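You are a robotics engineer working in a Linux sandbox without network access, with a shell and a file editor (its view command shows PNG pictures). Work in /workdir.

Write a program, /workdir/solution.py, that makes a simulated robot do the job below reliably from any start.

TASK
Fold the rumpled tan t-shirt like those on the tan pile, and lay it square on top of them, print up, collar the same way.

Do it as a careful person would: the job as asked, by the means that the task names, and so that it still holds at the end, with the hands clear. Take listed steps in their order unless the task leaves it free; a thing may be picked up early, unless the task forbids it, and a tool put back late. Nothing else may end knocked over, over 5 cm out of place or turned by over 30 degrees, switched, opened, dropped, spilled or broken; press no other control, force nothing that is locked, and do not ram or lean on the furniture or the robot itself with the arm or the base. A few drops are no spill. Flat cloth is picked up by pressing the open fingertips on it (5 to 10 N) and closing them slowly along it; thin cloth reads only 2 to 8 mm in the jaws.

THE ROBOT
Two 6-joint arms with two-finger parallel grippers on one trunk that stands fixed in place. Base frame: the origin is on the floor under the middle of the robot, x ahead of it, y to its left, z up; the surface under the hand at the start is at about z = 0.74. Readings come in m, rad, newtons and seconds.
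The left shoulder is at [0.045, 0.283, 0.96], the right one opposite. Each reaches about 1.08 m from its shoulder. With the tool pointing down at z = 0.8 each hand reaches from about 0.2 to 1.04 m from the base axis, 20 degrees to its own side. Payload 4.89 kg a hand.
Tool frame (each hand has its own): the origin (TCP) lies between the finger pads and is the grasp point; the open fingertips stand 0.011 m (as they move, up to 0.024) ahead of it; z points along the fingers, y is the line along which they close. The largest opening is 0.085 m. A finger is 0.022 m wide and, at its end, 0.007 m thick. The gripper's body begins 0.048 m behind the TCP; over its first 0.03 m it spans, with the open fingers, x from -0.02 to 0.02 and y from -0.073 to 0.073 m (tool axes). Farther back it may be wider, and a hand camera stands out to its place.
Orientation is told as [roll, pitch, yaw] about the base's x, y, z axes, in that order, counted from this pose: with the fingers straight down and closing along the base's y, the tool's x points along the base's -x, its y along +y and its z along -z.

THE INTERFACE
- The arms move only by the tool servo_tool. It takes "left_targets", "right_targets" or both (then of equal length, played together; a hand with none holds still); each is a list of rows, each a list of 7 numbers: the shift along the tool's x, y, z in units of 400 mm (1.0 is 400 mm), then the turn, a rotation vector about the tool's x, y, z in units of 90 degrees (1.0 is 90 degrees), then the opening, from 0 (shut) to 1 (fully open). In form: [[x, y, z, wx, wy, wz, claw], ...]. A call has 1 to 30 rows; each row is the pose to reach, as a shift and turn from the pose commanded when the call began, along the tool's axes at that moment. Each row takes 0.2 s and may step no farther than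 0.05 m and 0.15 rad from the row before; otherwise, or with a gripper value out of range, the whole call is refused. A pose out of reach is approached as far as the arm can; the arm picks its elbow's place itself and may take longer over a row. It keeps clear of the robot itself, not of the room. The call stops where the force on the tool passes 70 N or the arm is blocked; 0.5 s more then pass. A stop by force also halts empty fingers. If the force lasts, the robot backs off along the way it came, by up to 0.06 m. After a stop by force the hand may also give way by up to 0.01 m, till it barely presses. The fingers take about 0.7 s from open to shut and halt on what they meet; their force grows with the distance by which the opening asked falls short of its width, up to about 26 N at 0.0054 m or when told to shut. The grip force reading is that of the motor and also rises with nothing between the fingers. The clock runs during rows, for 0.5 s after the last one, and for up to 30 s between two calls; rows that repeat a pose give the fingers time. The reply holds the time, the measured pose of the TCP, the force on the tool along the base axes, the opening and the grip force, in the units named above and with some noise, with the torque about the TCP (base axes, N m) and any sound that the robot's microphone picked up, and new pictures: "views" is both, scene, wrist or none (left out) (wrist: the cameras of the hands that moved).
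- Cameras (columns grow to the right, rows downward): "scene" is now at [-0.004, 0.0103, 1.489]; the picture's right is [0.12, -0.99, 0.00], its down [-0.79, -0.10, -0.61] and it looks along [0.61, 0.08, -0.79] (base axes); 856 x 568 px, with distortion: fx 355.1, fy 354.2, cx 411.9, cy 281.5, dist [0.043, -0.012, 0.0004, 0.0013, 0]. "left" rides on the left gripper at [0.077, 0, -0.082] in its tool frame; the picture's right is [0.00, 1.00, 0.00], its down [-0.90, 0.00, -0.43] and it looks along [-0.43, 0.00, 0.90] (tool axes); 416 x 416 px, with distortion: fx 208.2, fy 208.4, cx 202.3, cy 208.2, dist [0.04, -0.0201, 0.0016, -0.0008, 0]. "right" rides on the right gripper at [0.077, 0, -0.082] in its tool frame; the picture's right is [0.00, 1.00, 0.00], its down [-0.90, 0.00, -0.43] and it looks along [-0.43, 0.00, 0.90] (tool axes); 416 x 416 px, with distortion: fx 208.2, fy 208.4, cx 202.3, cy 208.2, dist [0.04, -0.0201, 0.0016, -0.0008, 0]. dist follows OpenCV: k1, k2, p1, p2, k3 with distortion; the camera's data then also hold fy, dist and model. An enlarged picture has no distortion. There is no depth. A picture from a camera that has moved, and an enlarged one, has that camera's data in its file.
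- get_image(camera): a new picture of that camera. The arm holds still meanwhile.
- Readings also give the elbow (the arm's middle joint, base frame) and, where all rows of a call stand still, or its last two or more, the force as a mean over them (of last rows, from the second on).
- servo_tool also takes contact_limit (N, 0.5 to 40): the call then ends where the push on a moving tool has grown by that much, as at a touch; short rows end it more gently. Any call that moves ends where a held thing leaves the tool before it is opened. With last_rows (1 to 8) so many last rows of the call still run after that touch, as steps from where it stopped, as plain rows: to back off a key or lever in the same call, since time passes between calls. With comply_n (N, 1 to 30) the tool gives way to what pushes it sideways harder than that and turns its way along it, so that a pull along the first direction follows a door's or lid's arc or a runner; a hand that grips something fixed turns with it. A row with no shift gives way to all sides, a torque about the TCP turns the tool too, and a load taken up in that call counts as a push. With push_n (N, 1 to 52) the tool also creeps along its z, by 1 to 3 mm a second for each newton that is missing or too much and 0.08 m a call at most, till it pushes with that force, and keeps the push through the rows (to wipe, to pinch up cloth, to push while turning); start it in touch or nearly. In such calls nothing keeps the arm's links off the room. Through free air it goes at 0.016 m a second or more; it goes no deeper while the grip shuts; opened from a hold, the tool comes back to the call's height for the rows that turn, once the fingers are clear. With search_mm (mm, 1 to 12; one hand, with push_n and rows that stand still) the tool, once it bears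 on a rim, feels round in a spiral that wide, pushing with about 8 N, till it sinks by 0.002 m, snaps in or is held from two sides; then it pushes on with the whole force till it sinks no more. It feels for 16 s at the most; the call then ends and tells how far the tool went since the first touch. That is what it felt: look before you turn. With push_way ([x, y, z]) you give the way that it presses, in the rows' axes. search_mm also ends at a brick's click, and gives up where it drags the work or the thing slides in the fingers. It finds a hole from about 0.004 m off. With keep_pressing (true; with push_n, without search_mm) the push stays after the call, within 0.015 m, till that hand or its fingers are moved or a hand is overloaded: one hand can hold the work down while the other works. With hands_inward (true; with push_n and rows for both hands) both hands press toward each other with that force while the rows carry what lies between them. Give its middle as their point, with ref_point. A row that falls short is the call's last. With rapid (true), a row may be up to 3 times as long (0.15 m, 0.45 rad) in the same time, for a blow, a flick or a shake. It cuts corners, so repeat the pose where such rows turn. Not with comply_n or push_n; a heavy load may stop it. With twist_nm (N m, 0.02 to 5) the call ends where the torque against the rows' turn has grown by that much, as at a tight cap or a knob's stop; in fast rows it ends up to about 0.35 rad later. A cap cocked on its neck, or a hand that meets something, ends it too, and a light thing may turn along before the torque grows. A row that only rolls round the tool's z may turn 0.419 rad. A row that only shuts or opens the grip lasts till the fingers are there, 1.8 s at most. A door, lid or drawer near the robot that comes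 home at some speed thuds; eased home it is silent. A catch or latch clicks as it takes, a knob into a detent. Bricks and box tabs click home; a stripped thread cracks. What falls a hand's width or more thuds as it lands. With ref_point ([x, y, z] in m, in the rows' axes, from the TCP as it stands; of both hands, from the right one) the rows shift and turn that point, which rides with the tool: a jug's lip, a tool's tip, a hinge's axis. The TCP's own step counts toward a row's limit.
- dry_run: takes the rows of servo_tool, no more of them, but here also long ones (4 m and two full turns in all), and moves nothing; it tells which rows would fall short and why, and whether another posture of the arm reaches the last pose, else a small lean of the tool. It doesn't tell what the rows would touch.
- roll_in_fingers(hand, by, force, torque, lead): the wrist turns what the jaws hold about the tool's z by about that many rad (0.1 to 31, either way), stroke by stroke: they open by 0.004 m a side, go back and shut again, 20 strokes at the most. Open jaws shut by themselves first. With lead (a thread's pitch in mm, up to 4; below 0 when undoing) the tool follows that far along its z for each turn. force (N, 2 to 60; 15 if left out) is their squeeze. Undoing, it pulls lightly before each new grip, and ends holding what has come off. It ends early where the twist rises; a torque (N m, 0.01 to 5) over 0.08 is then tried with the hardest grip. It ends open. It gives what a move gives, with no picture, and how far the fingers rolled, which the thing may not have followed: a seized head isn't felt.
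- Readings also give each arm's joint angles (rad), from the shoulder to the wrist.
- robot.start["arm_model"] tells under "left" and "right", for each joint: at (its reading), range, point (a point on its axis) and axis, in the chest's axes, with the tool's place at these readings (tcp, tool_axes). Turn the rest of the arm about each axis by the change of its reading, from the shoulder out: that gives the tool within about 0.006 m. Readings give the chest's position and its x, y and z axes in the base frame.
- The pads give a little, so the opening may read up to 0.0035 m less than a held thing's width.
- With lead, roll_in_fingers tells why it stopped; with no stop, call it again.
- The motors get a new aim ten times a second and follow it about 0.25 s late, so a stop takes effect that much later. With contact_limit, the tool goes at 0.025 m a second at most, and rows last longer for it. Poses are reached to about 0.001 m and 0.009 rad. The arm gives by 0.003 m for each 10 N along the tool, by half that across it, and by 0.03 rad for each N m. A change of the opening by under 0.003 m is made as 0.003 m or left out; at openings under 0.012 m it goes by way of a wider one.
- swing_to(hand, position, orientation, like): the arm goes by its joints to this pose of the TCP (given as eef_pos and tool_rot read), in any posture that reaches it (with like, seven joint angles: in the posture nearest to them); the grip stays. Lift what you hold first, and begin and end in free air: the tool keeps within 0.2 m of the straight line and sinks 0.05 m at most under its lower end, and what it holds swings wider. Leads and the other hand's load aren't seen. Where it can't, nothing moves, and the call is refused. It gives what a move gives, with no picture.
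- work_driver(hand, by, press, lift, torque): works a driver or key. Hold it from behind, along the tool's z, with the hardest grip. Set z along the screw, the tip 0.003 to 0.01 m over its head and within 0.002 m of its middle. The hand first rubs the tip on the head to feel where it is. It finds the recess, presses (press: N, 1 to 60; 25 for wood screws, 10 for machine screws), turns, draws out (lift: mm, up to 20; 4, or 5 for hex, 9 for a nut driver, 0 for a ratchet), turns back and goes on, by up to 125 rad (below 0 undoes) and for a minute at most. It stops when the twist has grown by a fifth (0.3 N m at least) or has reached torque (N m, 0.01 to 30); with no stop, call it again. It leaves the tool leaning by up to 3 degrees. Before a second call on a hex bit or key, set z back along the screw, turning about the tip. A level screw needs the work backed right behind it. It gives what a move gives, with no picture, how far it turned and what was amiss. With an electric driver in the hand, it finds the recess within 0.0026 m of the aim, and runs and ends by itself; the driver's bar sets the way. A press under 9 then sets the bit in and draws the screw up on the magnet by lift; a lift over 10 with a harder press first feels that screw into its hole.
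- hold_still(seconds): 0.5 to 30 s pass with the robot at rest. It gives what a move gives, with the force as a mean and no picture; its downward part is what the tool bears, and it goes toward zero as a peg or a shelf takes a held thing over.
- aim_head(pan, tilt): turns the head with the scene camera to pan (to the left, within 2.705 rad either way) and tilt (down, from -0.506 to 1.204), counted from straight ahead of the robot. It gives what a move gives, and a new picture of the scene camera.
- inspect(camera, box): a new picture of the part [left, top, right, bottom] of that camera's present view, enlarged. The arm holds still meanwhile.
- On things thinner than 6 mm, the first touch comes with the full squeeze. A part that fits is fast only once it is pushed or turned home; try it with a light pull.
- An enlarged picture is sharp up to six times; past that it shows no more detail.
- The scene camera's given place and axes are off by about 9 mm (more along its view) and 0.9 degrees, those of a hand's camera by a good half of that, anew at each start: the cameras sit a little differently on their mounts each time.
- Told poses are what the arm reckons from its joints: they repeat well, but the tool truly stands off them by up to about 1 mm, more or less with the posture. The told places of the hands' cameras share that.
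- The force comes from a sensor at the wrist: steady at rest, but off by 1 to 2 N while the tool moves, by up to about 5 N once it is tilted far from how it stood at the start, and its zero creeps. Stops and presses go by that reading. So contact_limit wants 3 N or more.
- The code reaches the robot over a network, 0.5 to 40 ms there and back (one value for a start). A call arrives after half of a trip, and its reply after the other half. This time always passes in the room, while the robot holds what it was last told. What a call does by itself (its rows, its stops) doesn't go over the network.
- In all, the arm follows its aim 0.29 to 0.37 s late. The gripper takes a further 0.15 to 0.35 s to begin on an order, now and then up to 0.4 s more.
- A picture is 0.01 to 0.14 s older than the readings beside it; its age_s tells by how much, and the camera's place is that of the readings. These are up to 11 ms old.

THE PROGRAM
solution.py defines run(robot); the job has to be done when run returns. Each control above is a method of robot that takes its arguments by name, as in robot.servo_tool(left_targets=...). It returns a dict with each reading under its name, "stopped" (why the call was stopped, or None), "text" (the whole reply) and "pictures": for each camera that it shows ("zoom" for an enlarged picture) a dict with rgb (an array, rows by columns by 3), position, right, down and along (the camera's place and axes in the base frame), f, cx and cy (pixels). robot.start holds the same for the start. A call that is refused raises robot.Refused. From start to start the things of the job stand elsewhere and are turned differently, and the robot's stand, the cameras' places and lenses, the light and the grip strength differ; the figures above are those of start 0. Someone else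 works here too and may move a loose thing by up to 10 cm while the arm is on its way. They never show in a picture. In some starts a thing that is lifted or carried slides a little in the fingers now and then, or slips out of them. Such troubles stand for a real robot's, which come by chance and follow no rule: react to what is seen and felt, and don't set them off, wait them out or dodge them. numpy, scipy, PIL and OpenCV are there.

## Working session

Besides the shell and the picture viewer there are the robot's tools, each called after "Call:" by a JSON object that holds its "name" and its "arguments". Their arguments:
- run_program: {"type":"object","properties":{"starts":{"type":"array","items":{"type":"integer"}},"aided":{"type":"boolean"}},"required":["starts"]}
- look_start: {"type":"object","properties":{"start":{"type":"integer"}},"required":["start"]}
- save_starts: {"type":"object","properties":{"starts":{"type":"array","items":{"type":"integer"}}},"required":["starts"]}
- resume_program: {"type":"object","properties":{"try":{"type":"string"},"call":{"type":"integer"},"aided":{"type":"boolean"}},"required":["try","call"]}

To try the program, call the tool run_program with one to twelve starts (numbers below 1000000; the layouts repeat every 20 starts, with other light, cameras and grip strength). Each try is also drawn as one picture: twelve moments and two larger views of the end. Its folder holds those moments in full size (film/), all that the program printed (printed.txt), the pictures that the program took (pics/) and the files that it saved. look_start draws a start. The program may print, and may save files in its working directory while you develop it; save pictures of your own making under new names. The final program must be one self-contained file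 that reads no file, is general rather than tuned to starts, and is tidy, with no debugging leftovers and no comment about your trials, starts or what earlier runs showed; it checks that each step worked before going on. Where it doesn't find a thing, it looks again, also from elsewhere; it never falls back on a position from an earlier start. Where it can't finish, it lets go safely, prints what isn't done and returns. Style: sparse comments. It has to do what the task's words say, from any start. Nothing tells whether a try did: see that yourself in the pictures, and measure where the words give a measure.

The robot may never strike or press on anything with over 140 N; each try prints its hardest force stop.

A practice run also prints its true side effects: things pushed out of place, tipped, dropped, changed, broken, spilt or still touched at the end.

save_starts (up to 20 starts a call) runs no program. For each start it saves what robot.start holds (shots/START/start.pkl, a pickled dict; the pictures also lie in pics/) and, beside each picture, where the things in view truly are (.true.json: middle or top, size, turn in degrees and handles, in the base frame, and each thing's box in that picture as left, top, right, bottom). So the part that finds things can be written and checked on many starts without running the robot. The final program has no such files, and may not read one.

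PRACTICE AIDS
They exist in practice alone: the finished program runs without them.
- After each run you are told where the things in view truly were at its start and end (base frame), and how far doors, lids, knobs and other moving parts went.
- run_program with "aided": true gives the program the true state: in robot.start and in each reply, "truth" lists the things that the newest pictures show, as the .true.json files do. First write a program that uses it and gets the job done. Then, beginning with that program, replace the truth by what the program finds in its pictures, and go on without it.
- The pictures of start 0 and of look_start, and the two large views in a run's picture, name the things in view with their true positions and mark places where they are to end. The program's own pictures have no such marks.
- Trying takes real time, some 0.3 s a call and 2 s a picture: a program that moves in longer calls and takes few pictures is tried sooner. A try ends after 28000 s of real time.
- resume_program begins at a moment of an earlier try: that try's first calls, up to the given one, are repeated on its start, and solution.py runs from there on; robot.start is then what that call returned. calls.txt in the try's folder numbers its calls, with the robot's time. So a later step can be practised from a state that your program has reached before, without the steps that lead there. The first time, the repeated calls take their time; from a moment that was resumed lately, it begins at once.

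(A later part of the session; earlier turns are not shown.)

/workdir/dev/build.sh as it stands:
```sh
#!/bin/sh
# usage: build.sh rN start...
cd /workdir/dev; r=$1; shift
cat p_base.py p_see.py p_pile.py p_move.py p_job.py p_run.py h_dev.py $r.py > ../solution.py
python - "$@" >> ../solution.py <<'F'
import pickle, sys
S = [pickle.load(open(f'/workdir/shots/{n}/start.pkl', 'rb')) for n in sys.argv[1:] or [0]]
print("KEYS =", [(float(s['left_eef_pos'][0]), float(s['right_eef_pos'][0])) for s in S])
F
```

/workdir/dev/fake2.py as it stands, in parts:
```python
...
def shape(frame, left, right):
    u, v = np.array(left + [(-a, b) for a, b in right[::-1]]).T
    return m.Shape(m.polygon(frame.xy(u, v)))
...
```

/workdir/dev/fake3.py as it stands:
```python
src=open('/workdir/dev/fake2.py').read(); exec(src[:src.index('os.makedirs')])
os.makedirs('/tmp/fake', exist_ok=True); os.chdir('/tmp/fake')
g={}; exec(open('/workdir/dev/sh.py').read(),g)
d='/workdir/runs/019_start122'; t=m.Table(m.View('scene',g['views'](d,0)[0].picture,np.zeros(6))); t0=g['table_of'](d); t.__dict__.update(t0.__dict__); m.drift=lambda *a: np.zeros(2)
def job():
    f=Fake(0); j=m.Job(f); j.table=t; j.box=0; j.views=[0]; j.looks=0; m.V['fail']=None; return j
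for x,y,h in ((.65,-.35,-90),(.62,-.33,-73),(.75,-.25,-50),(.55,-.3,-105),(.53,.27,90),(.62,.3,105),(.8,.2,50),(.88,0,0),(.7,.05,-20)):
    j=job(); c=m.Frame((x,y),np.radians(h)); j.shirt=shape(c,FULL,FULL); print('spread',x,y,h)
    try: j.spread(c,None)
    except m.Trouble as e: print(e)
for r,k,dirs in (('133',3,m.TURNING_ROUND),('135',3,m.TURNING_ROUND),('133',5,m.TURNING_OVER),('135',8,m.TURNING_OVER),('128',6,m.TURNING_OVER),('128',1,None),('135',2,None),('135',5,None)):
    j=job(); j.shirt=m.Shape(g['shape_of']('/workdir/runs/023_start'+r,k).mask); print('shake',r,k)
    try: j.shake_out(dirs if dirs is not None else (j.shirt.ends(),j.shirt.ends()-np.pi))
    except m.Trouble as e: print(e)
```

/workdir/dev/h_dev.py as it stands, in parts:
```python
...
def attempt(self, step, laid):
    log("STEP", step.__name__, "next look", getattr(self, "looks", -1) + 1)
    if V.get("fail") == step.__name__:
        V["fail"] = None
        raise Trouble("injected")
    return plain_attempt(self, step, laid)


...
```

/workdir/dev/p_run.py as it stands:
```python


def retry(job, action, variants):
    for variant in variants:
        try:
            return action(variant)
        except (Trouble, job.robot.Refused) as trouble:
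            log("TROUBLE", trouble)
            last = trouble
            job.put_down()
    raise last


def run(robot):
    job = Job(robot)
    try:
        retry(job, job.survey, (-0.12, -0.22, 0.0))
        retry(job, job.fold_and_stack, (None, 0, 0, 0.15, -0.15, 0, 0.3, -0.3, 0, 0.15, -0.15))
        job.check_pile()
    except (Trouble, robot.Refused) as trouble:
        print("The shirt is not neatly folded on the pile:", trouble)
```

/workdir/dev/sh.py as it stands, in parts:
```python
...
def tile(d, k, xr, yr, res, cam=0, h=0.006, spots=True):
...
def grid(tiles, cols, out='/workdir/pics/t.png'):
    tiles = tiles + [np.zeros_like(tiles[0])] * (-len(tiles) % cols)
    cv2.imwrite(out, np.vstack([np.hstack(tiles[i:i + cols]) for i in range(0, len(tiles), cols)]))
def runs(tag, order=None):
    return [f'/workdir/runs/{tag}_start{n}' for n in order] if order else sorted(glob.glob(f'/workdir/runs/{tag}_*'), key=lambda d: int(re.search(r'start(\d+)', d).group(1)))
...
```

Call:
{"name": "run_program", "arguments": {"starts": [189,205,94,98,102,103,106,108,115,116,117,136]}}

```text
start 189: the program ran to its end; ended at 236 s after 88 calls; force stops 0; side effects: none; picture: runs/027_start189/film.png
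truly, at the start (base frame, m): tan t-shirt middle [0.613, -0.06, 0.751], its own corners (two of the hem, then the upper outer ends) [[0.68, -0.107, 0.764], [0.475, 0.054, 0.764], [0.645, -0.365, 0.741], [0.586, 0.243, 0.741]], the middle of its top edge [0.823, -0.026, 0.742], 46% lying open; folded tan t-shirt middle [0.566, -0.612, 0.769], turned -89.0 degrees; folded tan t-shirt middle [0.572, -0.608, 0.749], turned -91.0 degrees
truly, at the end (base frame, m): tan t-shirt middle [0.537, -0.614, 0.793], its own corners (two of the hem, then the upper outer ends) [[0.686, -0.567, 0.781], [0.657, -0.636, 0.788], [0.498, -0.646, 0.791], [0.593, -0.651, 0.804]], the middle of its top edge [0.721, -0.611, 0.781], 27% lying open; folded tan t-shirt middle [0.567, -0.612, 0.769], turned -89.0 degrees; folded tan t-shirt middle [0.572, -0.608, 0.749], turned -91.0 degrees

start 205: the program ran to its end; ended at 219 s after 81 calls; force stops 0; side effects: none; picture: runs/027_start205/film.png
truly, at the start (base frame, m): tan t-shirt middle [0.582, -0.065, 0.751], its own corners (two of the hem, then the upper outer ends) [[0.659, -0.091, 0.764], [0.417, 0.006, 0.763], [0.697, -0.348, 0.741], [0.471, 0.219, 0.741]], the middle of its top edge [0.774, 0.026, 0.742], 46% lying open
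truly, at the end (base frame, m): tan t-shirt middle [0.538, -0.614, 0.793], its own corners (two of the hem, then the upper outer ends) [[0.679, -0.581, 0.786], [0.675, -0.679, 0.789], [0.501, -0.657, 0.786], [0.56, -0.646, 0.807]], the middle of its top edge [0.725, -0.618, 0.781], 28% lying open; folded tan t-shirt middle [0.566, -0.613, 0.769], turned -89.0 degrees; folded tan t-shirt middle [0.572, -0.608, 0.749], turned -91.0 degrees

start 94: the program crashed; ended at 70 s after 25 calls; force stops 0; side effects: none; picture: runs/027_start94/film.png
truly, at the start (base frame, m): tan t-shirt middle [0.639, 0.075, 0.751], its own corners (two of the hem, then the upper outer ends) [[0.704, 0.026, 0.764], [0.504, 0.194, 0.763], [0.66, -0.23, 0.741], [0.621, 0.379, 0.741]], the middle of its top edge [0.849, 0.102, 0.742], 46% lying open; folded tan t-shirt middle [0.616, -0.513, 0.769], turned -89.0 degrees; folded tan t-shirt middle [0.622, -0.508, 0.749], turned -91.0 degrees; stew carton middle [0.724, 0.709, 0.809], turned -91.0 degrees
truly, at the end (base frame, m): tan t-shirt middle [0.685, 0.066, 0.757], its own corners (two of the hem, then the upper outer ends) [[0.677, 0.305, 0.742], [0.553, 0.196, 0.742], [0.599, 0.153, 0.741], [0.88, -0.102, 0.741]], the middle of its top edge [0.76, -0.126, 0.741], 31% lying open
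Traceback (most recent call last):
  File "solution.py", line 1052, in run
    retry(job, job.fold_and_stack, (None, 0, 0, 0.15, -0.15, 0, 0.3, -0.3, 0, 0.15, -0.15))
    ~~~~~^^^^^^^^^^^^^^^^^^^^^^^^^^^^^^^^^^^^^^^^^^^^^^^^^^^^^^^^^^^^^^^^^^^^^^^^^^^^^^^^^^
  File "solution.py", line 1040, in retry
    return action(variant)
  File "solution.py", line 1020, in fold_and_stack
    laid = self.attempt(self.spread, None) if swerve is None else self.open_up(swerve)
                                                                  ~~~~~~~~~~~~^^^^^^^^
  File "solution.py", line 804, in open_up
    self.shake_out(side + swerve + vec(apart, -apart))
    ~~~~~~~~~~~~~~^^^^^^^^^^^^^^^^^^^^^^^^^^^^^^^^^^^^
  File "solution.py", line 1209, in shake
    expect(self.robot.last["time_s"] < 420, "enough shaken")
           ~~~~~~~~~~~~~~~^^^^^^^^^^
KeyError: 'time_s'

start 98: the program crashed; ended at 67 s after 25 calls; force stops 0; side effects: none; picture: runs/027_start98/film.png
truly, at the start (base frame, m): tan t-shirt middle [0.646, 0.019, 0.751], its own corners (two of the hem, then the upper outer ends) [[0.716, -0.022, 0.764], [0.498, 0.121, 0.763], [0.705, -0.281, 0.741], [0.592, 0.319, 0.741]], the middle of its top edge [0.852, 0.072, 0.742], 46% lying open; folded tan t-shirt middle [0.616, -0.512, 0.769], turned -89.0 degrees; stew carton middle [0.724, 0.709, 0.809], turned -91.0 degrees
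truly, at the end (base frame, m): tan t-shirt middle [0.699, 0.08, 0.757], its own corners (two of the hem, then the upper outer ends) [[0.503, 0.278, 0.749], [0.471, 0.257, 0.742], [0.763, -0.037, 0.741], [0.722, 0.162, 0.741]], the middle of its top edge [0.883, -0.099, 0.742], 34% lying open
Traceback (most recent call last):
  File "solution.py", line 1052, in run
    retry(job, job.fold_and_stack, (None, 0, 0, 0.15, -0.15, 0, 0.3, -0.3, 0, 0.15, -0.15))
    ~~~~~^^^^^^^^^^^^^^^^^^^^^^^^^^^^^^^^^^^^^^^^^^^^^^^^^^^^^^^^^^^^^^^^^^^^^^^^^^^^^^^^^^
  File "solution.py", line 1040, in retry
    return action(variant)
  File "solution.py", line 1020, in fold_and_stack
    laid = self.attempt(self.spread, None) if swerve is None else self.open_up(swerve)
                                                                  ~~~~~~~~~~~~^^^^^^^^
  File "solution.py", line 804, in open_up
    self.shake_out(side + swerve + vec(apart, -apart))
    ~~~~~~~~~~~~~~^^^^^^^^^^^^^^^^^^^^^^^^^^^^^^^^^^^^
  File "solution.py", line 1209, in shake
    expect(self.robot.last["time_s"] < 420, "enough shaken")
           ~~~~~~~~~~~~~~~^^^^^^^^^^
KeyError: 'time_s'

start 102: the program crashed; ended at 106 s after 37 calls; force stops 0; side effects: none; picture: runs/027_start102/film.png
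truly, at the start (base frame, m): tan t-shirt middle [0.482, 0.017, 0.751], its own corners (two of the hem, then the upper outer ends) [[0.555, -0.017, 0.764], [0.324, 0.105, 0.764], [0.567, -0.277, 0.741], [0.401, 0.311, 0.741]], the middle of its top edge [0.682, 0.088, 0.742], 46% lying open; folded tan t-shirt middle [0.516, -0.563, 0.769], turned -89.0 degrees; folded tan t-shirt middle [0.522, -0.558, 0.749], turned -91.0 degrees
truly, at the end (base frame, m): tan t-shirt middle [0.633, -0.013, 0.763], its own corners (two of the hem, then the upper outer ends) [[0.658, -0.056, 0.742], [0.712, 0.056, 0.741], [0.521, -0.009, 0.741], [0.697, -0.064, 0.748]], the middle of its top edge [0.792, -0.145, 0.742], 22% lying open
Traceback (most recent call last):
  File "solution.py", line 1052, in run
    retry(job, job.fold_and_stack, (None, 0, 0, 0.15, -0.15, 0, 0.3, -0.3, 0, 0.15, -0.15))
    ~~~~~^^^^^^^^^^^^^^^^^^^^^^^^^^^^^^^^^^^^^^^^^^^^^^^^^^^^^^^^^^^^^^^^^^^^^^^^^^^^^^^^^^
  File "solution.py", line 1040, in retry
    return action(variant)
  File "solution.py", line 1020, in fold_and_stack
    laid = self.attempt(self.spread, None) if swerve is None else self.open_up(swerve)
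                                                                  ~~~~~~~~~~~~^^^^^^^^
  File "solution.py", line 804, in open_up
    self.shake_out(side + swerve + vec(apart, -apart))
    ~~~~~~~~~~~~~~^^^^^^^^^^^^^^^^^^^^^^^^^^^^^^^^^^^^
  File "solution.py", line 1209, in shake
    expect(self.robot.last["time_s"] < 420, "enough shaken")
           ~~~~~~~~~~~~~~~^^^^^^^^^^
KeyError: 'time_s'

start 103: the program crashed; ended at 109 s after 39 calls; force stops 0; side effects: none; picture: runs/027_start103/film.png
truly, at the start (base frame, m): tan t-shirt middle [0.474, -0.05, 0.751], its own corners (two of the hem, then the upper outer ends) [[0.545, -0.09, 0.764], [0.324, 0.049, 0.764], [0.537, -0.35, 0.741], [0.415, 0.248, 0.741]], the middle of its top edge [0.679, 0.005, 0.742], 46% lying open; folded tan t-shirt middle [0.516, -0.563, 0.769], turned -89.0 degrees; folded tan t-shirt middle [0.522, -0.558, 0.749], turned -91.0 degrees
truly, at the end (base frame, m): tan t-shirt middle [0.635, 0.041, 0.759], its own corners (two of the hem, then the upper outer ends) [[0.778, -0.153, 0.771], [0.555, -0.014, 0.763], [0.684, 0.189, 0.742], [0.512, 0.17, 0.743]], the middle of its top edge [0.699, 0.257, 0.763], 29% lying open
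Traceback (most recent call last):
  File "solution.py", line 1052, in run
    retry(job, job.fold_and_stack, (None, 0, 0, 0.15, -0.15, 0, 0.3, -0.3, 0, 0.15, -0.15))
    ~~~~~^^^^^^^^^^^^^^^^^^^^^^^^^^^^^^^^^^^^^^^^^^^^^^^^^^^^^^^^^^^^^^^^^^^^^^^^^^^^^^^^^^
  File "solution.py", line 1040, in retry
    return action(variant)
  File "solution.py", line 1020, in fold_and_stack
    laid = self.attempt(self.spread, None) if swerve is None else self.open_up(swerve)
                                                                  ~~~~~~~~~~~~^^^^^^^^
  File "solution.py", line 804, in open_up
    self.shake_out(side + swerve + vec(apart, -apart))
    ~~~~~~~~~~~~~~^^^^^^^^^^^^^^^^^^^^^^^^^^^^^^^^^^^^
  File "solution.py", line 1209, in shake
    expect(self.robot.last["time_s"] < 420, "enough shaken")
           ~~~~~~~~~~~~~~~^^^^^^^^^^
KeyError: 'time_s'

start 106: the program ran to its end; ended at 318 s after 125 calls; force stops 0; side effects: none; picture: runs/027_start106/film.png
truly, at the start (base frame, m): tan t-shirt middle [0.545, -0.041, 0.751], its own corners (two of the hem, then the upper outer ends) [[0.621, -0.069, 0.764], [0.381, 0.031, 0.763], [0.657, -0.326, 0.741], [0.437, 0.243, 0.741]], the middle of its top edge [0.738, 0.047, 0.742], 46% lying open
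truly, at the end (base frame, m): tan t-shirt middle [0.54, -0.569, 0.794], its own corners (two of the hem, then the upper outer ends) [[0.68, -0.508, 0.786], [0.68, -0.601, 0.789], [0.5, -0.601, 0.784], [0.529, -0.545, 0.784]], the middle of its top edge [0.73, -0.581, 0.781], 28% lying open; folded tan t-shirt middle [0.566, -0.563, 0.769], turned -89.0 degrees; folded tan t-shirt middle [0.572, -0.558, 0.749], turned -91.0 degrees; stew carton middle [0.674, 0.659, 0.809], turned -91.0 degrees

start 108: the program ran to its end; ended at 330 s after 130 calls; force stops 0; side effects: none; picture: runs/027_start108/film.png
truly, at the start (base frame, m): tan t-shirt middle [0.534, 0.013, 0.751], its own corners (two of the hem, then the upper outer ends) [[0.609, -0.017, 0.764], [0.373, 0.092, 0.763], [0.636, -0.276, 0.741], [0.437, 0.301, 0.741]], the middle of its top edge [0.73, 0.094, 0.742], 46% lying open; folded tan t-shirt middle [0.516, -0.562, 0.769], turned -89.0 degrees; folded tan t-shirt middle [0.522, -0.558, 0.749], turned -91.0 degrees
truly, at the end (base frame, m): tan t-shirt middle [0.485, -0.567, 0.794], its own corners (two of the hem, then the upper outer ends) [[0.618, -0.515, 0.784], [0.616, -0.632, 0.789], [0.445, -0.602, 0.784], [0.477, -0.505, 0.788]], the middle of its top edge [0.675, -0.568, 0.781], 30% lying open; folded tan t-shirt middle [0.516, -0.562, 0.769], turned -89.0 degrees; folded tan t-shirt middle [0.522, -0.558, 0.749], turned -91.0 degrees

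start 115: the program ran to its end; ended at 276 s after 100 calls; force stops 0; side effects: none; picture: runs/027_start115/film.png
truly, at the start (base frame, m): tan t-shirt middle [0.565, 0.028, 0.751], its own corners (two of the hem, then the upper outer ends) [[0.636, -0.013, 0.764], [0.417, 0.129, 0.763], [0.625, -0.273, 0.741], [0.51, 0.327, 0.741]], the middle of its top edge [0.771, 0.081, 0.742], 46% lying open; stew carton middle [0.624, 0.659, 0.809], turned -91.0 degrees; folded tan t-shirt middle [0.516, -0.563, 0.769], turned -89.0 degrees; folded tan t-shirt middle [0.522, -0.558, 0.749], turned -91.0 degrees; heater sleeve middle [0.624, 0.706, 0.806], turned -91.0 degrees
truly, at the end (base frame, m): tan t-shirt middle [0.485, -0.567, 0.794], its own corners (two of the hem, then the upper outer ends) [[0.613, -0.537, 0.795], [0.619, -0.596, 0.789], [0.449, -0.601, 0.784], [0.492, -0.566, 0.784]], the middle of its top edge [0.68, -0.564, 0.781], 28% lying open; folded tan t-shirt middle [0.516, -0.563, 0.769], turned -89.0 degrees; folded tan t-shirt middle [0.522, -0.558, 0.749], turned -91.0 degrees

start 116: the program crashed; ended at 210 s after 81 calls; force stops 0; side effects: none; picture: runs/027_start116/film.png
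truly, at the start (base frame, m): tan t-shirt middle [0.556, 0.0, 0.751], its own corners (two of the hem, then the upper outer ends) [[0.618, -0.052, 0.764], [0.426, 0.125, 0.763], [0.562, -0.306, 0.741], [0.553, 0.304, 0.741]], the middle of its top edge [0.767, 0.017, 0.742], 46% lying open; folded tan t-shirt middle [0.516, -0.562, 0.769], turned -89.0 degrees; folded tan t-shirt middle [0.522, -0.558, 0.749], turned -91.0 degrees
truly, at the end (base frame, m): tan t-shirt middle [0.722, -0.137, 0.761], its own corners (two of the hem, then the upper outer ends) [[0.741, -0.213, 0.775], [0.741, -0.061, 0.793], [0.605, -0.037, 0.741], [0.763, -0.135, 0.763]], the middle of its top edge [0.725, -0.137, 0.771], 19% lying open
Traceback (most recent call last):
  File "solution.py", line 1052, in run
    retry(job, job.fold_and_stack, (None, 0, 0, 0.15, -0.15, 0, 0.3, -0.3, 0, 0.15, -0.15))
    ~~~~~^^^^^^^^^^^^^^^^^^^^^^^^^^^^^^^^^^^^^^^^^^^^^^^^^^^^^^^^^^^^^^^^^^^^^^^^^^^^^^^^^^
  File "solution.py", line 1040, in retry
    return action(variant)
  File "solution.py", line 1020, in fold_and_stack
    laid = self.attempt(self.spread, None) if swerve is None else self.open_up(swerve)
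                                                                  ~~~~~~~~~~~~^^^^^^^^
  File "solution.py", line 804, in open_up
    self.shake_out(side + swerve + vec(apart, -apart))
    ~~~~~~~~~~~~~~^^^^^^^^^^^^^^^^^^^^^^^^^^^^^^^^^^^^
  File "solution.py", line 1209, in shake
    expect(self.robot.last["time_s"] < 420, "enough shaken")
           ~~~~~~~~~~~~~~~^^^^^^^^^^
KeyError: 'time_s'

start 117: the program crashed; ended at 224 s after 86 calls; force stops 0; side effects: none; picture: runs/027_start117/film.png
truly, at the start (base frame, m): tan t-shirt middle [0.564, -0.024, 0.751], its own corners (two of the hem, then the upper outer ends) [[0.628, -0.074, 0.764], [0.431, 0.097, 0.763], [0.58, -0.33, 0.741], [0.552, 0.28, 0.741]], the middle of its top edge [0.775, -0.001, 0.742], 46% lying open; folded tan t-shirt middle [0.516, -0.563, 0.769], turned -89.0 degrees; stew carton middle [0.624, 0.659, 0.809], turned -91.0 degrees; folded tan t-shirt middle [0.522, -0.558, 0.749], turned -91.0 degrees
truly, at the end (base frame, m): tan t-shirt middle [0.693, -0.151, 0.76], its own corners (two of the hem, then the upper outer ends) [[0.657, -0.021, 0.751], [0.796, -0.208, 0.777], [0.737, -0.188, 0.764], [0.492, -0.003, 0.741]], the middle of its top edge [0.779, -0.151, 0.799], 22% lying open
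Traceback (most recent call last):
  File "solution.py", line 1052, in run
    retry(job, job.fold_and_stack, (None, 0, 0, 0.15, -0.15, 0, 0.3, -0.3, 0, 0.15, -0.15))
    ~~~~~^^^^^^^^^^^^^^^^^^^^^^^^^^^^^^^^^^^^^^^^^^^^^^^^^^^^^^^^^^^^^^^^^^^^^^^^^^^^^^^^^^
  File "solution.py", line 1040, in retry
    return action(variant)
  File "solution.py", line 1020, in fold_and_stack
    laid = self.attempt(self.spread, None) if swerve is None else self.open_up(swerve)
                                                                  ~~~~~~~~~~~~^^^^^^^^
  File "solution.py", line 804, in open_up
    self.shake_out(side + swerve + vec(apart, -apart))
    ~~~~~~~~~~~~~~^^^^^^^^^^^^^^^^^^^^^^^^^^^^^^^^^^^^
  File "solution.py", line 1209, in shake
    expect(self.robot.last["time_s"] < 420, "enough shaken")
           ~~~~~~~~~~~~~~~^^^^^^^^^^
KeyError: 'time_s'

start 136: the program crashed; ended at 82 s after 35 calls; force stops 0; side effects: none; picture: runs/027_start136/film.png
truly, at the start (base frame, m): tan t-shirt middle [0.556, 0.0, 0.751], its own corners (two of the hem, then the upper outer ends) [[0.618, -0.052, 0.764], [0.426, 0.125, 0.763], [0.562, -0.306, 0.741], [0.553, 0.304, 0.741]], the middle of its top edge [0.767, 0.017, 0.742], 46% lying open; folded tan t-shirt middle [0.516, -0.563, 0.769], turned -89.0 degrees; folded tan t-shirt middle [0.522, -0.558, 0.749], turned -91.0 degrees
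truly, at the end (base frame, m): tan t-shirt middle [0.616, 0.021, 0.755], its own corners (two of the hem, then the upper outer ends) [[0.579, 0.237, 0.742], [0.509, 0.285, 0.741], [0.508, 0.07, 0.741], [0.76, -0.174, 0.741]], the middle of its top edge [0.736, -0.151, 0.742], 36% lying open
Traceback (most recent call last):
  File "solution.py", line 1052, in run
    retry(job, job.fold_and_stack, (None, 0, 0, 0.15, -0.15, 0, 0.3, -0.3, 0, 0.15, -0.15))
    ~~~~~^^^^^^^^^^^^^^^^^^^^^^^^^^^^^^^^^^^^^^^^^^^^^^^^^^^^^^^^^^^^^^^^^^^^^^^^^^^^^^^^^^
  File "solution.py", line 1040, in retry
    return action(variant)
  File "solution.py", line 1020, in fold_and_stack
    laid = self.attempt(self.spread, None) if swerve is None else self.open_up(swerve)
                                                                  ~~~~~~~~~~~~^^^^^^^^
  File "solution.py", line 804, in open_up
    self.shake_out(side + swerve + vec(apart, -apart))
    ~~~~~~~~~~~~~~^^^^^^^^^^^^^^^^^^^^^^^^^^^^^^^^^^^^
  File "solution.py", line 1209, in shake
    expect(self.robot.last["time_s"] < 420, "enough shaken")
           ~~~~~~~~~~~~~~~^^^^^^^^^^
KeyError: 'time_s'
```

```bash
cd /workdir; for n in 189 205 106 108 115; do echo == $n; grep -E "^(CHECK|SHORT|TROUBLE|MISSED|STEP)" runs/027_start$n/log.txt | sed -E 's/ next look//; s/([0-9]\.[0-9]{3})[0-9]+/\1/g' | tr '\n' ';'; echo; done
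python - <<'F'
exec(open('/workdir/dev/sh.py').read())
grid([tile(d,'end',(0.28,0.74),(-0.79,-0.34),0.0011,cam=1,h=.05) for d in runs('027',[189,205,106,108,115])],3,'/workdir/pics/a.png')
T=[]
for n,ks in ((106,(2,3,4,5)),(108,(3,4,5,6)),(115,(1,2,3,4)),(116,(5,)),(117,(5,)),(102,(2,)),(103,(2,))):
    d=runs('027',[n])[0]
    T+=[tile(d,k,(.22,1.02),(-.52,.48),.0033) for k in ks]
grid(T,4,'/workdir/pics/b.png')
a,b=cv2.imread('/workdir/pics/a.png'),cv2.imread('/workdir/pics/b.png'); w=min(a.shape[1],b.shape[1]); cv2.imwrite('/workdir/pics/t.png',np.vstack([a[:,:w],b[:,:w]]))
F
```

```text
== 189
STEP spread 0;STEP turn_over 1;STEP fold_side 2;STEP fold_in_half 3;STEP stack 4;SHORT [ 0.007   -0.011];CHECK 0.062 0.286 0.351 [ 0.006 -0.001 -0.002  0.005] [0.015 0.015 0.002 0.001];
== 205
STEP spread 0;STEP turn_over 1;STEP fold_side 2;STEP fold_in_half 3;STEP stack 4;SHORT [ 0.005 -0.009];CHECK 0.069 0.283 0.346 [-0.001 -0.004  0.001  0.005] [ 0.013  0.009 -0.002  0.003];
== 106
STEP spread 0;STEP turn_over 1;STEP fold_side 2;TROUBLE injected;STEP turn_over 3;STEP fold_side 4;STEP fold_in_half 5;STEP stack 6;MISSED the far corner is out of reach;SHORT [ 0. -0.];CHECK 0.076 0.288 0.351 [-0.01  -0.011 -0.001 -0.001] [ 0.01   0.003 -0.003  0.005];
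== 108
STEP spread 0;STEP turn_over 1;STEP fold_side 2;STEP fold_in_half 3;TROUBLE injected;STEP turn_over 4;STEP fold_side 5;STEP fold_in_half 6;STEP stack 7;SHORT [ 0. -0.];CHECK 0.069 0.308 0.357 [-0.002  0.018  0.005 -0.016] [0.005 0.016 0.014 0.002];
== 115
STEP spread 0;STEP turn_over 1;TROUBLE injected;STEP turn_over 2;STEP fold_side 3;STEP fold_in_half 4;STEP stack 5;SHORT [ 0. -0.];CHECK 0.066 0.305 0.358 [-0.021 -0.003  0.008 -0.009] [0.011 0.001 0.001 0.011];
```

View /workdir/pics/t.png

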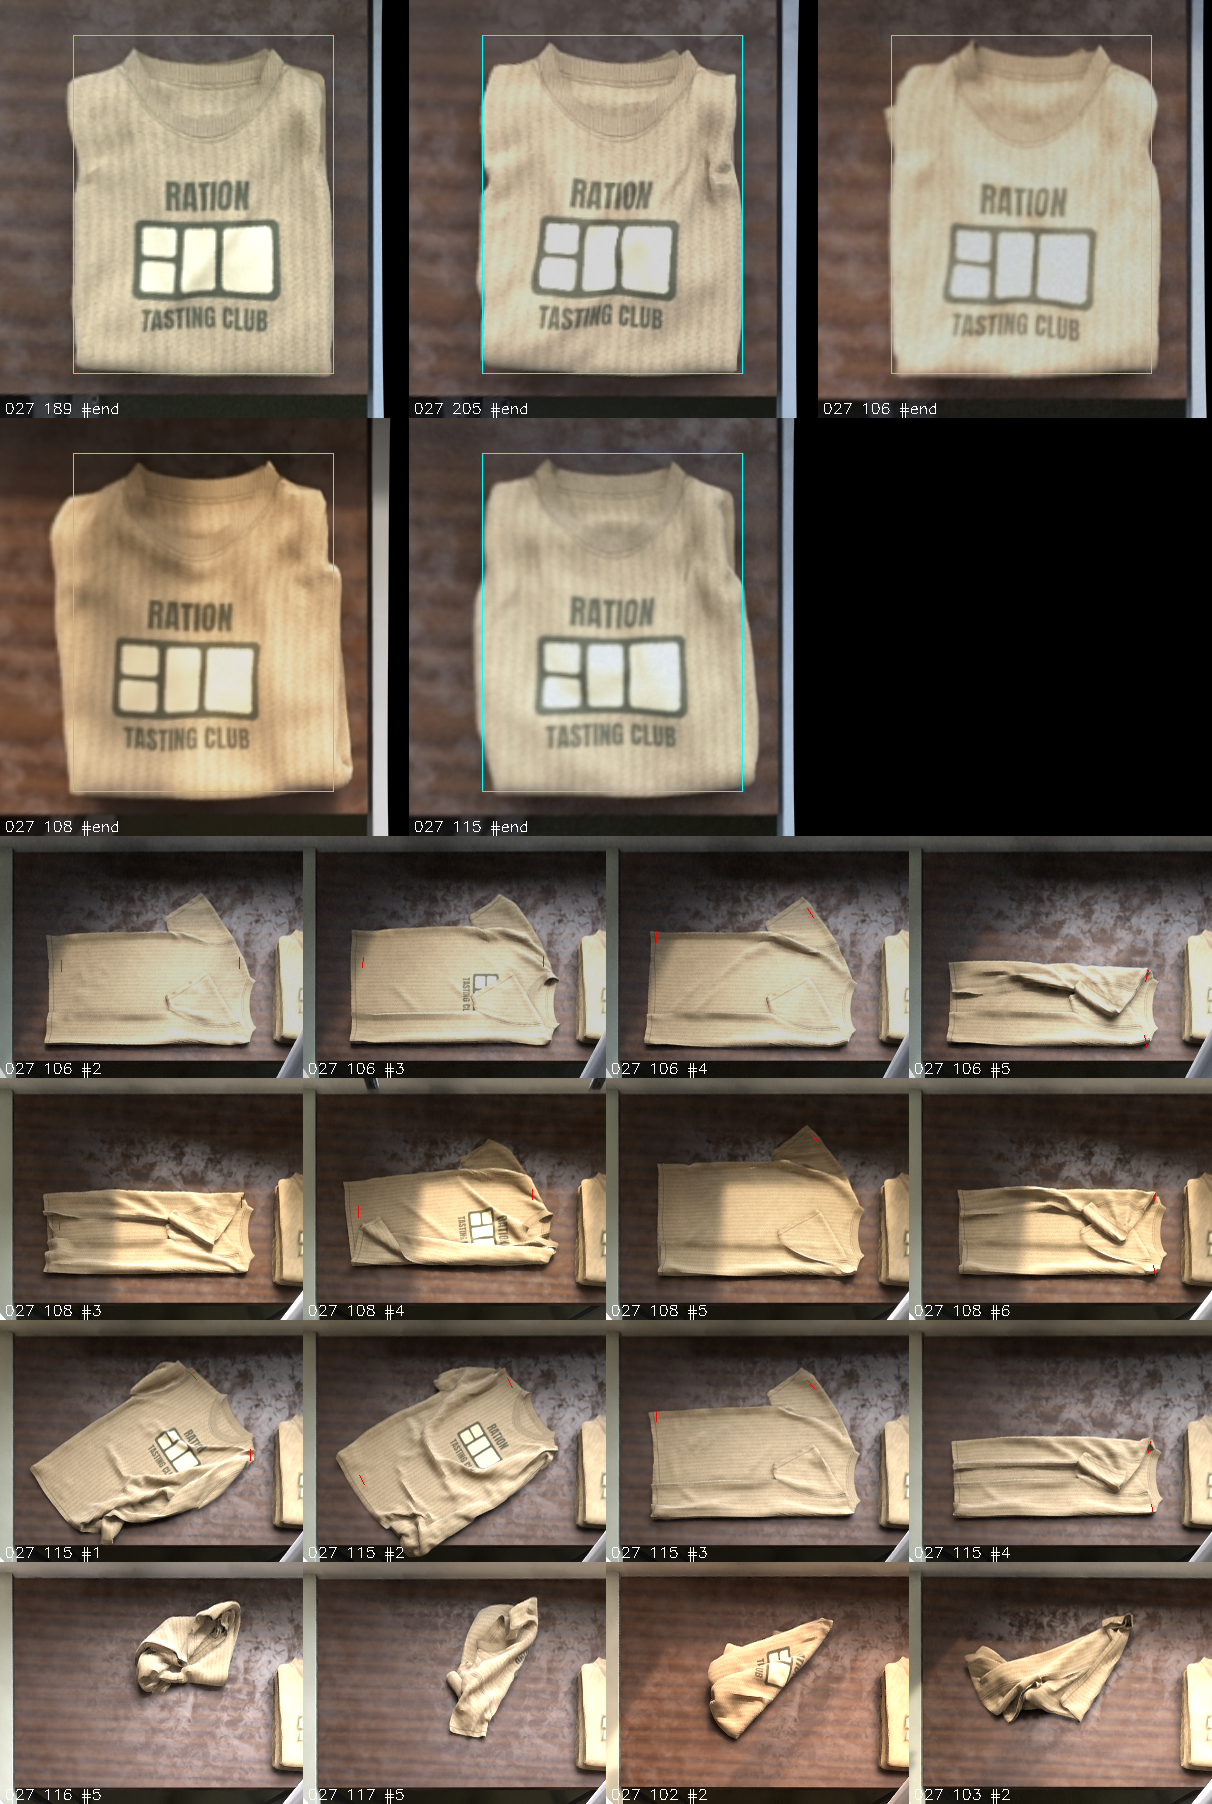

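```bash
cd /workdir; for t in 019 023 025 027; do for d in runs/${t}_*; do grep -h "^CHECK" $d/log.txt | sed -E "s/([0-9]\.[0-9]{3})[0-9]+/\1/g; s|^CHECK|$(basename $d) $(grep -c injected $d/log.txt)|"; done; done
sed -i 's/expect(self.robot.last\["time_s"\] < 420/expect(self.arms.now["time_s"] < 400/' dev/h_dev.py; grep -n "enough" dev/h_dev.py
```

```text
019_start120 0 0.054 0.294 0.358 [-0.005 -0.     0.001 -0.004] [0.009 0.008 0.006 0.007]
019_start121 0 0.068 0.289 0.340 [ 0.006  0.008 -0.003 -0.005] [ 0.01   0.019  0.003 -0.006]
019_start123 0 0.058 0.302 0.355 [-0.011  0.002  0.013  0.   ] [ 0.012  0.003 -0.002  0.007]
019_start125 0 0.064 0.296 0.357 [0.008 0.015 0.011 0.003] [0.01  0.013 0.014 0.01 ]
019_start127 0 0.058 0.303 0.368 [-0.006  0.006  0.02   0.007] [ 0.005 -0.006  0.003  0.013]
019_start129 0 0.062 0.301 0.362 [0.004 0.017 0.02  0.007] [0.011 0.009 0.012 0.014]
019_start130 0 0.060 0.297 0.360 [ 0.001  0.011  0.002 -0.008] [0.003 0.01  0.013 0.005]
019_start131 0 0.069 0.284 0.346 [-0.005 -0.008  0.     0.003] [ 0.016  0.009 -0.002  0.004]
019_start132 0 0.060 0.302 0.352 [-0.006  0.003 -0.002 -0.011] [ 0.005  0.009 -0.002 -0.006]
019_start134 0 0.064 0.296 0.339 [-0.008  0.002  0.008 -0.002] [ 0.016  0.011 -0.008 -0.002]
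019_start138 0 0.062 0.297 0.350 [-0.006  0.005  0.003 -0.008] [0.01  0.012 0.004 0.002]
023_start122 0 0.054 0.292 0.360 [-0.002 -0.003 -0.005 -0.004] [0.01  0.012 0.009 0.007]
023_start122 0 print 0.875 [ 0.  -1.5]
023_start126 0 0.064 0.284 0.350 [-0.002 -0.004 -0.001  0.   ] [0.008 0.006 0.    0.002]
023_start126 0 print 0.828 [-6.  -4.5]
023_start139 0 0.069 0.282 0.344 [-0.    -0.006 -0.004  0.002] [0.015 0.013 0.002 0.003]
023_start139 0 print 0.744 [ 0.  -1.5]
023_start145 0 0.074 0.284 0.346 [0.005 0.    0.007 0.012] [ 0.018  0.012 -0.     0.005]
023_start145 0 print 0.800 [ 4.5 -1.5]
023_start147 0 0.064 0.289 0.354 [ 0.003  0.005  0.002 -0.   ] [0.008 0.011 0.007 0.005]
023_start147 0 print 0.802 [16.5 -1.5]
023_start149 0 0.058 0.303 0.363 [ 0.004  0.019  0.01  -0.005] [0.004 0.011 0.017 0.009]
023_start149 0 print 0.752 [1.5 7.5]
023_start165 0 0.072 0.283 0.349 [0.009 0.007 0.002 0.004] [0.012 0.016 0.01  0.006]
023_start165 0 print 0.763 [3. 0.]
023_start169 0 0.072 0.295 0.353 [ 0.008  0.016  0.    -0.008] [ 0.003  0.016  0.013 -0.   ]
023_start169 0 print 0.808 [ 9.  -1.5]
025_start119 0 0.066 0.281 0.359 [ 0.003 -0.003 -0.011 -0.005] [0.006 0.013 0.012 0.006]
025_start185 0 0.064 0.285 0.355 [0.007 0.005 0.004 0.005] [0.01  0.011 0.009 0.008]
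025_start47 0 0.060 0.280 0.357 [ 0.002 -0.002 -0.     0.004] [0.01  0.008 0.009 0.011]
025_start49 0 0.058 0.310 0.362 [-0.01   0.009  0.026  0.007] [ 0.01  -0.004 -0.002  0.013]
025_start57 1 0.064 0.313 0.354 [-0.021  0.006  0.02  -0.007] [0.016 0.004 0.001 0.013]
027_start106 1 0.076 0.288 0.351 [-0.01  -0.011 -0.001 -0.001] [ 0.01   0.003 -0.003  0.005]
027_start108 1 0.069 0.308 0.357 [-0.002  0.018  0.005 -0.016] [0.005 0.016 0.014 0.002]
027_start115 1 0.066 0.305 0.358 [-0.021 -0.003  0.008 -0.009] [0.011 0.001 0.001 0.011]
027_start189 0 0.062 0.286 0.351 [ 0.006 -0.001 -0.002  0.005] [0.015 0.015 0.002 0.001]
027_start205 0 0.069 0.283 0.346 [-0.001 -0.004  0.001  0.005] [ 0.013  0.009 -0.002  0.003]
154:    expect(self.arms.now["time_s"] < 400, "enough shaken")
```

```bash
cd /workdir; cat > dev/r18.py <<'F'


OPTIONS = dict(fail=(["spread", 2, "right"], ["spread", 2, "left"], ["lay_crosswise", 2, "left"], ["lay_crosswise", 2, "right"],
                     ["stack", 3, "right"], ["stack", 3, "left"]))
F
dev/build.sh r18 94 98 102 103 116 117 136 137 53 55 56 90; python dev/fake4.py 2>&1 | grep -c . ; python dev/fake4.py 2>&1 | grep -iE "error|Traceback"
```

```text
37
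```

Call:
{"name": "run_program", "arguments": {"starts": [94,98,102,103,116,117,136,137,53,55,56,90]}}

```text
start 94: the program ran to its end; ended at 476 s after 203 calls; force stops 0; side effects: none; picture: runs/028_start94/film.png
truly, at the start (base frame, m): tan t-shirt middle [0.639, 0.075, 0.751], its own corners (two of the hem, then the upper outer ends) [[0.704, 0.026, 0.764], [0.504, 0.194, 0.763], [0.66, -0.23, 0.741], [0.621, 0.379, 0.741]], the middle of its top edge [0.849, 0.102, 0.742], 46% lying open; folded tan t-shirt middle [0.616, -0.513, 0.769], turned -89.0 degrees; folded tan t-shirt middle [0.622, -0.508, 0.749], turned -91.0 degrees; stew carton middle [0.724, 0.709, 0.809], turned -91.0 degrees
truly, at the end (base frame, m): tan t-shirt middle [0.587, -0.002, 0.748], its own corners (two of the hem, then the upper outer ends) [[0.611, 0.35, 0.742], [0.486, 0.291, 0.758], [0.581, -0.224, 0.749], [0.816, -0.063, 0.743]], the middle of its top edge [0.566, -0.295, 0.742], 62% lying open
The shirt is not neatly folded on the pile: enough shaken

start 98: the program ran to its end; ended at 443 s after 195 calls; force stops 0; side effects: none; picture: runs/028_start98/film.png
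truly, at the start (base frame, m): tan t-shirt middle [0.646, 0.019, 0.751], its own corners (two of the hem, then the upper outer ends) [[0.716, -0.022, 0.764], [0.498, 0.121, 0.763], [0.705, -0.281, 0.741], [0.592, 0.319, 0.741]], the middle of its top edge [0.852, 0.072, 0.742], 46% lying open; folded tan t-shirt middle [0.616, -0.512, 0.769], turned -89.0 degrees; stew carton middle [0.724, 0.709, 0.809], turned -91.0 degrees
truly, at the end (base frame, m): tan t-shirt middle [0.592, 0.045, 0.749], its own corners (two of the hem, then the upper outer ends) [[0.705, 0.345, 0.742], [0.584, 0.337, 0.742], [0.624, -0.096, 0.751], [0.82, -0.047, 0.746]], the middle of its top edge [0.503, -0.196, 0.759], 58% lying open; folded tan t-shirt middle [0.616, -0.512, 0.769], turned -89.0 degrees; folded tan t-shirt middle [0.622, -0.508, 0.749], turned -91.0 degrees; stew carton middle [0.724, 0.709, 0.809], turned -91.0 degrees; heater sleeve middle [0.724, 0.756, 0.806], turned -91.0 degrees
The shirt is not neatly folded on the pile: the shirt does not lie open

start 102: the program ran to its end; ended at 417 s after 163 calls; force stops 0; side effects: none; picture: runs/028_start102/film.png
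truly, at the start (base frame, m): tan t-shirt middle [0.482, 0.017, 0.751], its own corners (two of the hem, then the upper outer ends) [[0.555, -0.017, 0.764], [0.324, 0.105, 0.764], [0.567, -0.277, 0.741], [0.401, 0.311, 0.741]], the middle of its top edge [0.682, 0.088, 0.742], 46% lying open; folded tan t-shirt middle [0.516, -0.563, 0.769], turned -89.0 degrees; folded tan t-shirt middle [0.522, -0.558, 0.749], turned -91.0 degrees
truly, at the end (base frame, m): tan t-shirt middle [0.489, -0.573, 0.793], its own corners (two of the hem, then the upper outer ends) [[0.639, -0.541, 0.787], [0.621, -0.622, 0.788], [0.449, -0.629, 0.789], [0.474, -0.549, 0.785]], the middle of its top edge [0.667, -0.555, 0.781], 28% lying open; folded tan t-shirt middle [0.516, -0.563, 0.769], turned -89.0 degrees; folded tan t-shirt middle [0.522, -0.558, 0.749], turned -91.0 degrees; stew carton middle [0.624, 0.659, 0.809], turned -91.0 degrees

start 103: the program ran to its end; ended at 483 s after 210 calls; force stops 0; side effects: none; picture: runs/028_start103/film.png
truly, at the start (base frame, m): tan t-shirt middle [0.474, -0.05, 0.751], its own corners (two of the hem, then the upper outer ends) [[0.545, -0.09, 0.764], [0.324, 0.049, 0.764], [0.537, -0.35, 0.741], [0.415, 0.248, 0.741]], the middle of its top edge [0.679, 0.005, 0.742], 46% lying open; folded tan t-shirt middle [0.516, -0.563, 0.769], turned -89.0 degrees; folded tan t-shirt middle [0.522, -0.558, 0.749], turned -91.0 degrees
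truly, at the end (base frame, m): tan t-shirt middle [0.513, -0.009, 0.751], its own corners (two of the hem, then the upper outer ends) [[0.544, 0.302, 0.744], [0.628, 0.28, 0.742], [0.739, -0.152, 0.748], [0.518, -0.062, 0.752]], the middle of its top edge [0.402, -0.244, 0.742], 59% lying open
The shirt is not neatly folded on the pile: enough shaken

start 116: the program ran to its end; ended at 441 s after 187 calls; force stops 0; side effects: none; picture: runs/028_start116/film.png
truly, at the start (base frame, m): tan t-shirt middle [0.556, 0.0, 0.751], its own corners (two of the hem, then the upper outer ends) [[0.618, -0.052, 0.764], [0.426, 0.125, 0.763], [0.562, -0.306, 0.741], [0.553, 0.304, 0.741]], the middle of its top edge [0.767, 0.017, 0.742], 46% lying open; folded tan t-shirt middle [0.516, -0.562, 0.769], turned -89.0 degrees; folded tan t-shirt middle [0.522, -0.558, 0.749], turned -91.0 degrees
truly, at the end (base frame, m): tan t-shirt middle [0.523, 0.01, 0.749], its own corners (two of the hem, then the upper outer ends) [[0.736, 0.281, 0.742], [0.43, 0.377, 0.745], [0.59, -0.043, 0.747], [0.637, -0.159, 0.746]], the middle of its top edge [0.369, -0.261, 0.756], 61% lying open
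The shirt is not neatly folded on the pile: enough shaken

start 117: the program ran to its end; ended at 458 s after 189 calls; force stops 0; side effects: none; picture: runs/028_start117/film.png
truly, at the start (base frame, m): tan t-shirt middle [0.564, -0.024, 0.751], its own corners (two of the hem, then the upper outer ends) [[0.628, -0.074, 0.764], [0.431, 0.097, 0.763], [0.58, -0.33, 0.741], [0.552, 0.28, 0.741]], the middle of its top edge [0.775, -0.001, 0.742], 46% lying open; folded tan t-shirt middle [0.516, -0.563, 0.769], turned -89.0 degrees; stew carton middle [0.624, 0.659, 0.809], turned -91.0 degrees; folded tan t-shirt middle [0.522, -0.558, 0.749], turned -91.0 degrees
truly, at the end (base frame, m): tan t-shirt middle [0.608, 0.091, 0.748], its own corners (two of the hem, then the upper outer ends) [[0.456, -0.21, 0.744], [0.741, -0.199, 0.742], [0.663, 0.138, 0.741], [0.372, 0.341, 0.759]], the middle of its top edge [0.708, 0.325, 0.742], 70% lying open
The shirt is not neatly folded on the pile: enough shaken

start 136: the program ran to its end; ended at 370 s after 150 calls; force stops 0; side effects: none; picture: runs/028_start136/film.png
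truly, at the start (base frame, m): tan t-shirt middle [0.556, 0.0, 0.751], its own corners (two of the hem, then the upper outer ends) [[0.618, -0.052, 0.764], [0.426, 0.125, 0.763], [0.562, -0.306, 0.741], [0.553, 0.304, 0.741]], the middle of its top edge [0.767, 0.017, 0.742], 46% lying open; folded tan t-shirt middle [0.516, -0.563, 0.769], turned -89.0 degrees; folded tan t-shirt middle [0.522, -0.558, 0.749], turned -91.0 degrees
truly, at the end (base frame, m): tan t-shirt middle [0.489, -0.568, 0.794], its own corners (two of the hem, then the upper outer ends) [[0.623, -0.503, 0.786], [0.63, -0.644, 0.794], [0.455, -0.607, 0.793], [0.475, -0.535, 0.787]], the middle of its top edge [0.674, -0.563, 0.781], 28% lying open; folded tan t-shirt middle [0.516, -0.563, 0.769], turned -89.0 degrees; folded tan t-shirt middle [0.522, -0.558, 0.749], turned -91.0 degrees; stew carton middle [0.624, 0.659, 0.809], turned -91.0 degrees

start 137: the program ran to its end; ended at 396 s after 167 calls; force stops 0; side effects: none; picture: runs/028_start137/film.png
truly, at the start (base frame, m): tan t-shirt middle [0.564, -0.024, 0.751], its own corners (two of the hem, then the upper outer ends) [[0.628, -0.074, 0.764], [0.431, 0.097, 0.763], [0.58, -0.33, 0.741], [0.552, 0.28, 0.741]], the middle of its top edge [0.775, -0.001, 0.742], 46% lying open; folded tan t-shirt middle [0.516, -0.563, 0.769], turned -89.0 degrees; folded tan t-shirt middle [0.522, -0.558, 0.749], turned -91.0 degrees; stew carton middle [0.624, 0.659, 0.809], turned -91.0 degrees
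truly, at the end (base frame, m): tan t-shirt middle [0.486, -0.564, 0.792], its own corners (two of the hem, then the upper outer ends) [[0.613, -0.525, 0.786], [0.613, -0.658, 0.795], [0.46, -0.609, 0.784], [0.524, -0.573, 0.784]], the middle of its top edge [0.682, -0.576, 0.781], 31% lying open; folded tan t-shirt middle [0.516, -0.563, 0.769], turned -89.0 degrees; folded tan t-shirt middle [0.522, -0.558, 0.749], turned -91.0 degrees; stew carton middle [0.624, 0.659, 0.809], turned -91.0 degrees
The shirt is not neatly folded on the pile: the print does not lie like that of the pile

start 53: the program ran to its end; ended at 350 s after 135 calls; force stops 0; side effects: none; picture: runs/028_start53/film.png
truly, at the start (base frame, m): tan t-shirt middle [0.568, 0.01, 0.751], its own corners (two of the hem, then the upper outer ends) [[0.644, -0.018, 0.764], [0.404, 0.083, 0.763], [0.679, -0.276, 0.741], [0.461, 0.294, 0.741]], the middle of its top edge [0.761, 0.098, 0.742], 46% lying open; folded tan t-shirt middle [0.516, -0.563, 0.769], turned -89.0 degrees; stew carton middle [0.624, 0.659, 0.809], turned -91.0 degrees; folded tan t-shirt middle [0.522, -0.558, 0.749], turned -91.0 degrees
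truly, at the end (base frame, m): tan t-shirt middle [0.489, -0.565, 0.795], its own corners (two of the hem, then the upper outer ends) [[0.627, -0.509, 0.785], [0.616, -0.63, 0.788], [0.455, -0.658, 0.788], [0.487, -0.549, 0.784]], the middle of its top edge [0.678, -0.571, 0.781], 29% lying open; folded tan t-shirt middle [0.516, -0.563, 0.769], turned -89.0 degrees; folded tan t-shirt middle [0.522, -0.558, 0.749], turned -91.0 degrees; stew carton middle [0.624, 0.659, 0.809], turned -91.0 degrees

start 55: the program ran to its end; ended at 470 s after 200 calls; force stops 0; side effects: none; picture: runs/028_start55/film.png
truly, at the start (base frame, m): tan t-shirt middle [0.565, 0.028, 0.751], its own corners (two of the hem, then the upper outer ends) [[0.636, -0.013, 0.764], [0.417, 0.129, 0.763], [0.625, -0.273, 0.741], [0.51, 0.327, 0.741]], the middle of its top edge [0.771, 0.081, 0.742], 46% lying open; folded tan t-shirt middle [0.516, -0.563, 0.769], turned -89.0 degrees; folded tan t-shirt middle [0.522, -0.558, 0.749], turned -91.0 degrees
truly, at the end (base frame, m): tan t-shirt middle [0.567, -0.064, 0.747], its own corners (two of the hem, then the upper outer ends) [[0.7, 0.234, 0.751], [0.477, 0.28, 0.746], [0.579, -0.22, 0.764], [0.801, -0.191, 0.741]], the middle of its top edge [0.489, -0.346, 0.742], 70% lying open
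The shirt is not neatly folded on the pile: enough shaken

start 56: the program ran to its end; ended at 532 s after 215 calls; force stops 1, the hardest at 70 N; side effects: none; picture: runs/028_start56/film.png
truly, at the start (base frame, m): tan t-shirt middle [0.556, 0.0, 0.751], its own corners (two of the hem, then the upper outer ends) [[0.618, -0.052, 0.764], [0.426, 0.125, 0.763], [0.562, -0.306, 0.741], [0.553, 0.304, 0.741]], the middle of its top edge [0.767, 0.017, 0.742], 46% lying open; folded tan t-shirt middle [0.516, -0.563, 0.769], turned -89.0 degrees; folded tan t-shirt middle [0.522, -0.558, 0.749], turned -91.0 degrees
truly, at the end (base frame, m): tan t-shirt middle [0.561, -0.152, 0.758], its own corners (two of the hem, then the upper outer ends) [[0.45, -0.216, 0.742], [0.596, -0.301, 0.744], [0.536, -0.164, 0.751], [0.64, -0.078, 0.741]], the middle of its top edge [0.684, -0.309, 0.742], 31% lying open
The shirt is not neatly folded on the pile: enough shaken

start 90: the program ran to its end; ended at 786 s after 316 calls; force stops 0; side effects: none; picture: runs/028_start90/film.png
truly, at the start (base frame, m): tan t-shirt middle [0.551, 0.04, 0.751], its own corners (two of the hem, then the upper outer ends) [[0.627, 0.01, 0.764], [0.389, 0.117, 0.763], [0.655, -0.249, 0.741], [0.452, 0.327, 0.741]], the middle of its top edge [0.747, 0.123, 0.742], 46% lying open; folded tan t-shirt middle [0.516, -0.513, 0.769], turned -89.0 degrees
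truly, at the end (base frame, m): tan t-shirt middle [0.596, -0.073, 0.758], its own corners (two of the hem, then the upper outer ends) [[0.724, -0.155, 0.742], [0.614, 0.044, 0.743], [0.429, -0.097, 0.768], [0.593, -0.091, 0.752]], the middle of its top edge [0.659, -0.273, 0.742], 31% lying open
The shirt is not neatly folded on the pile: enough shaken
```

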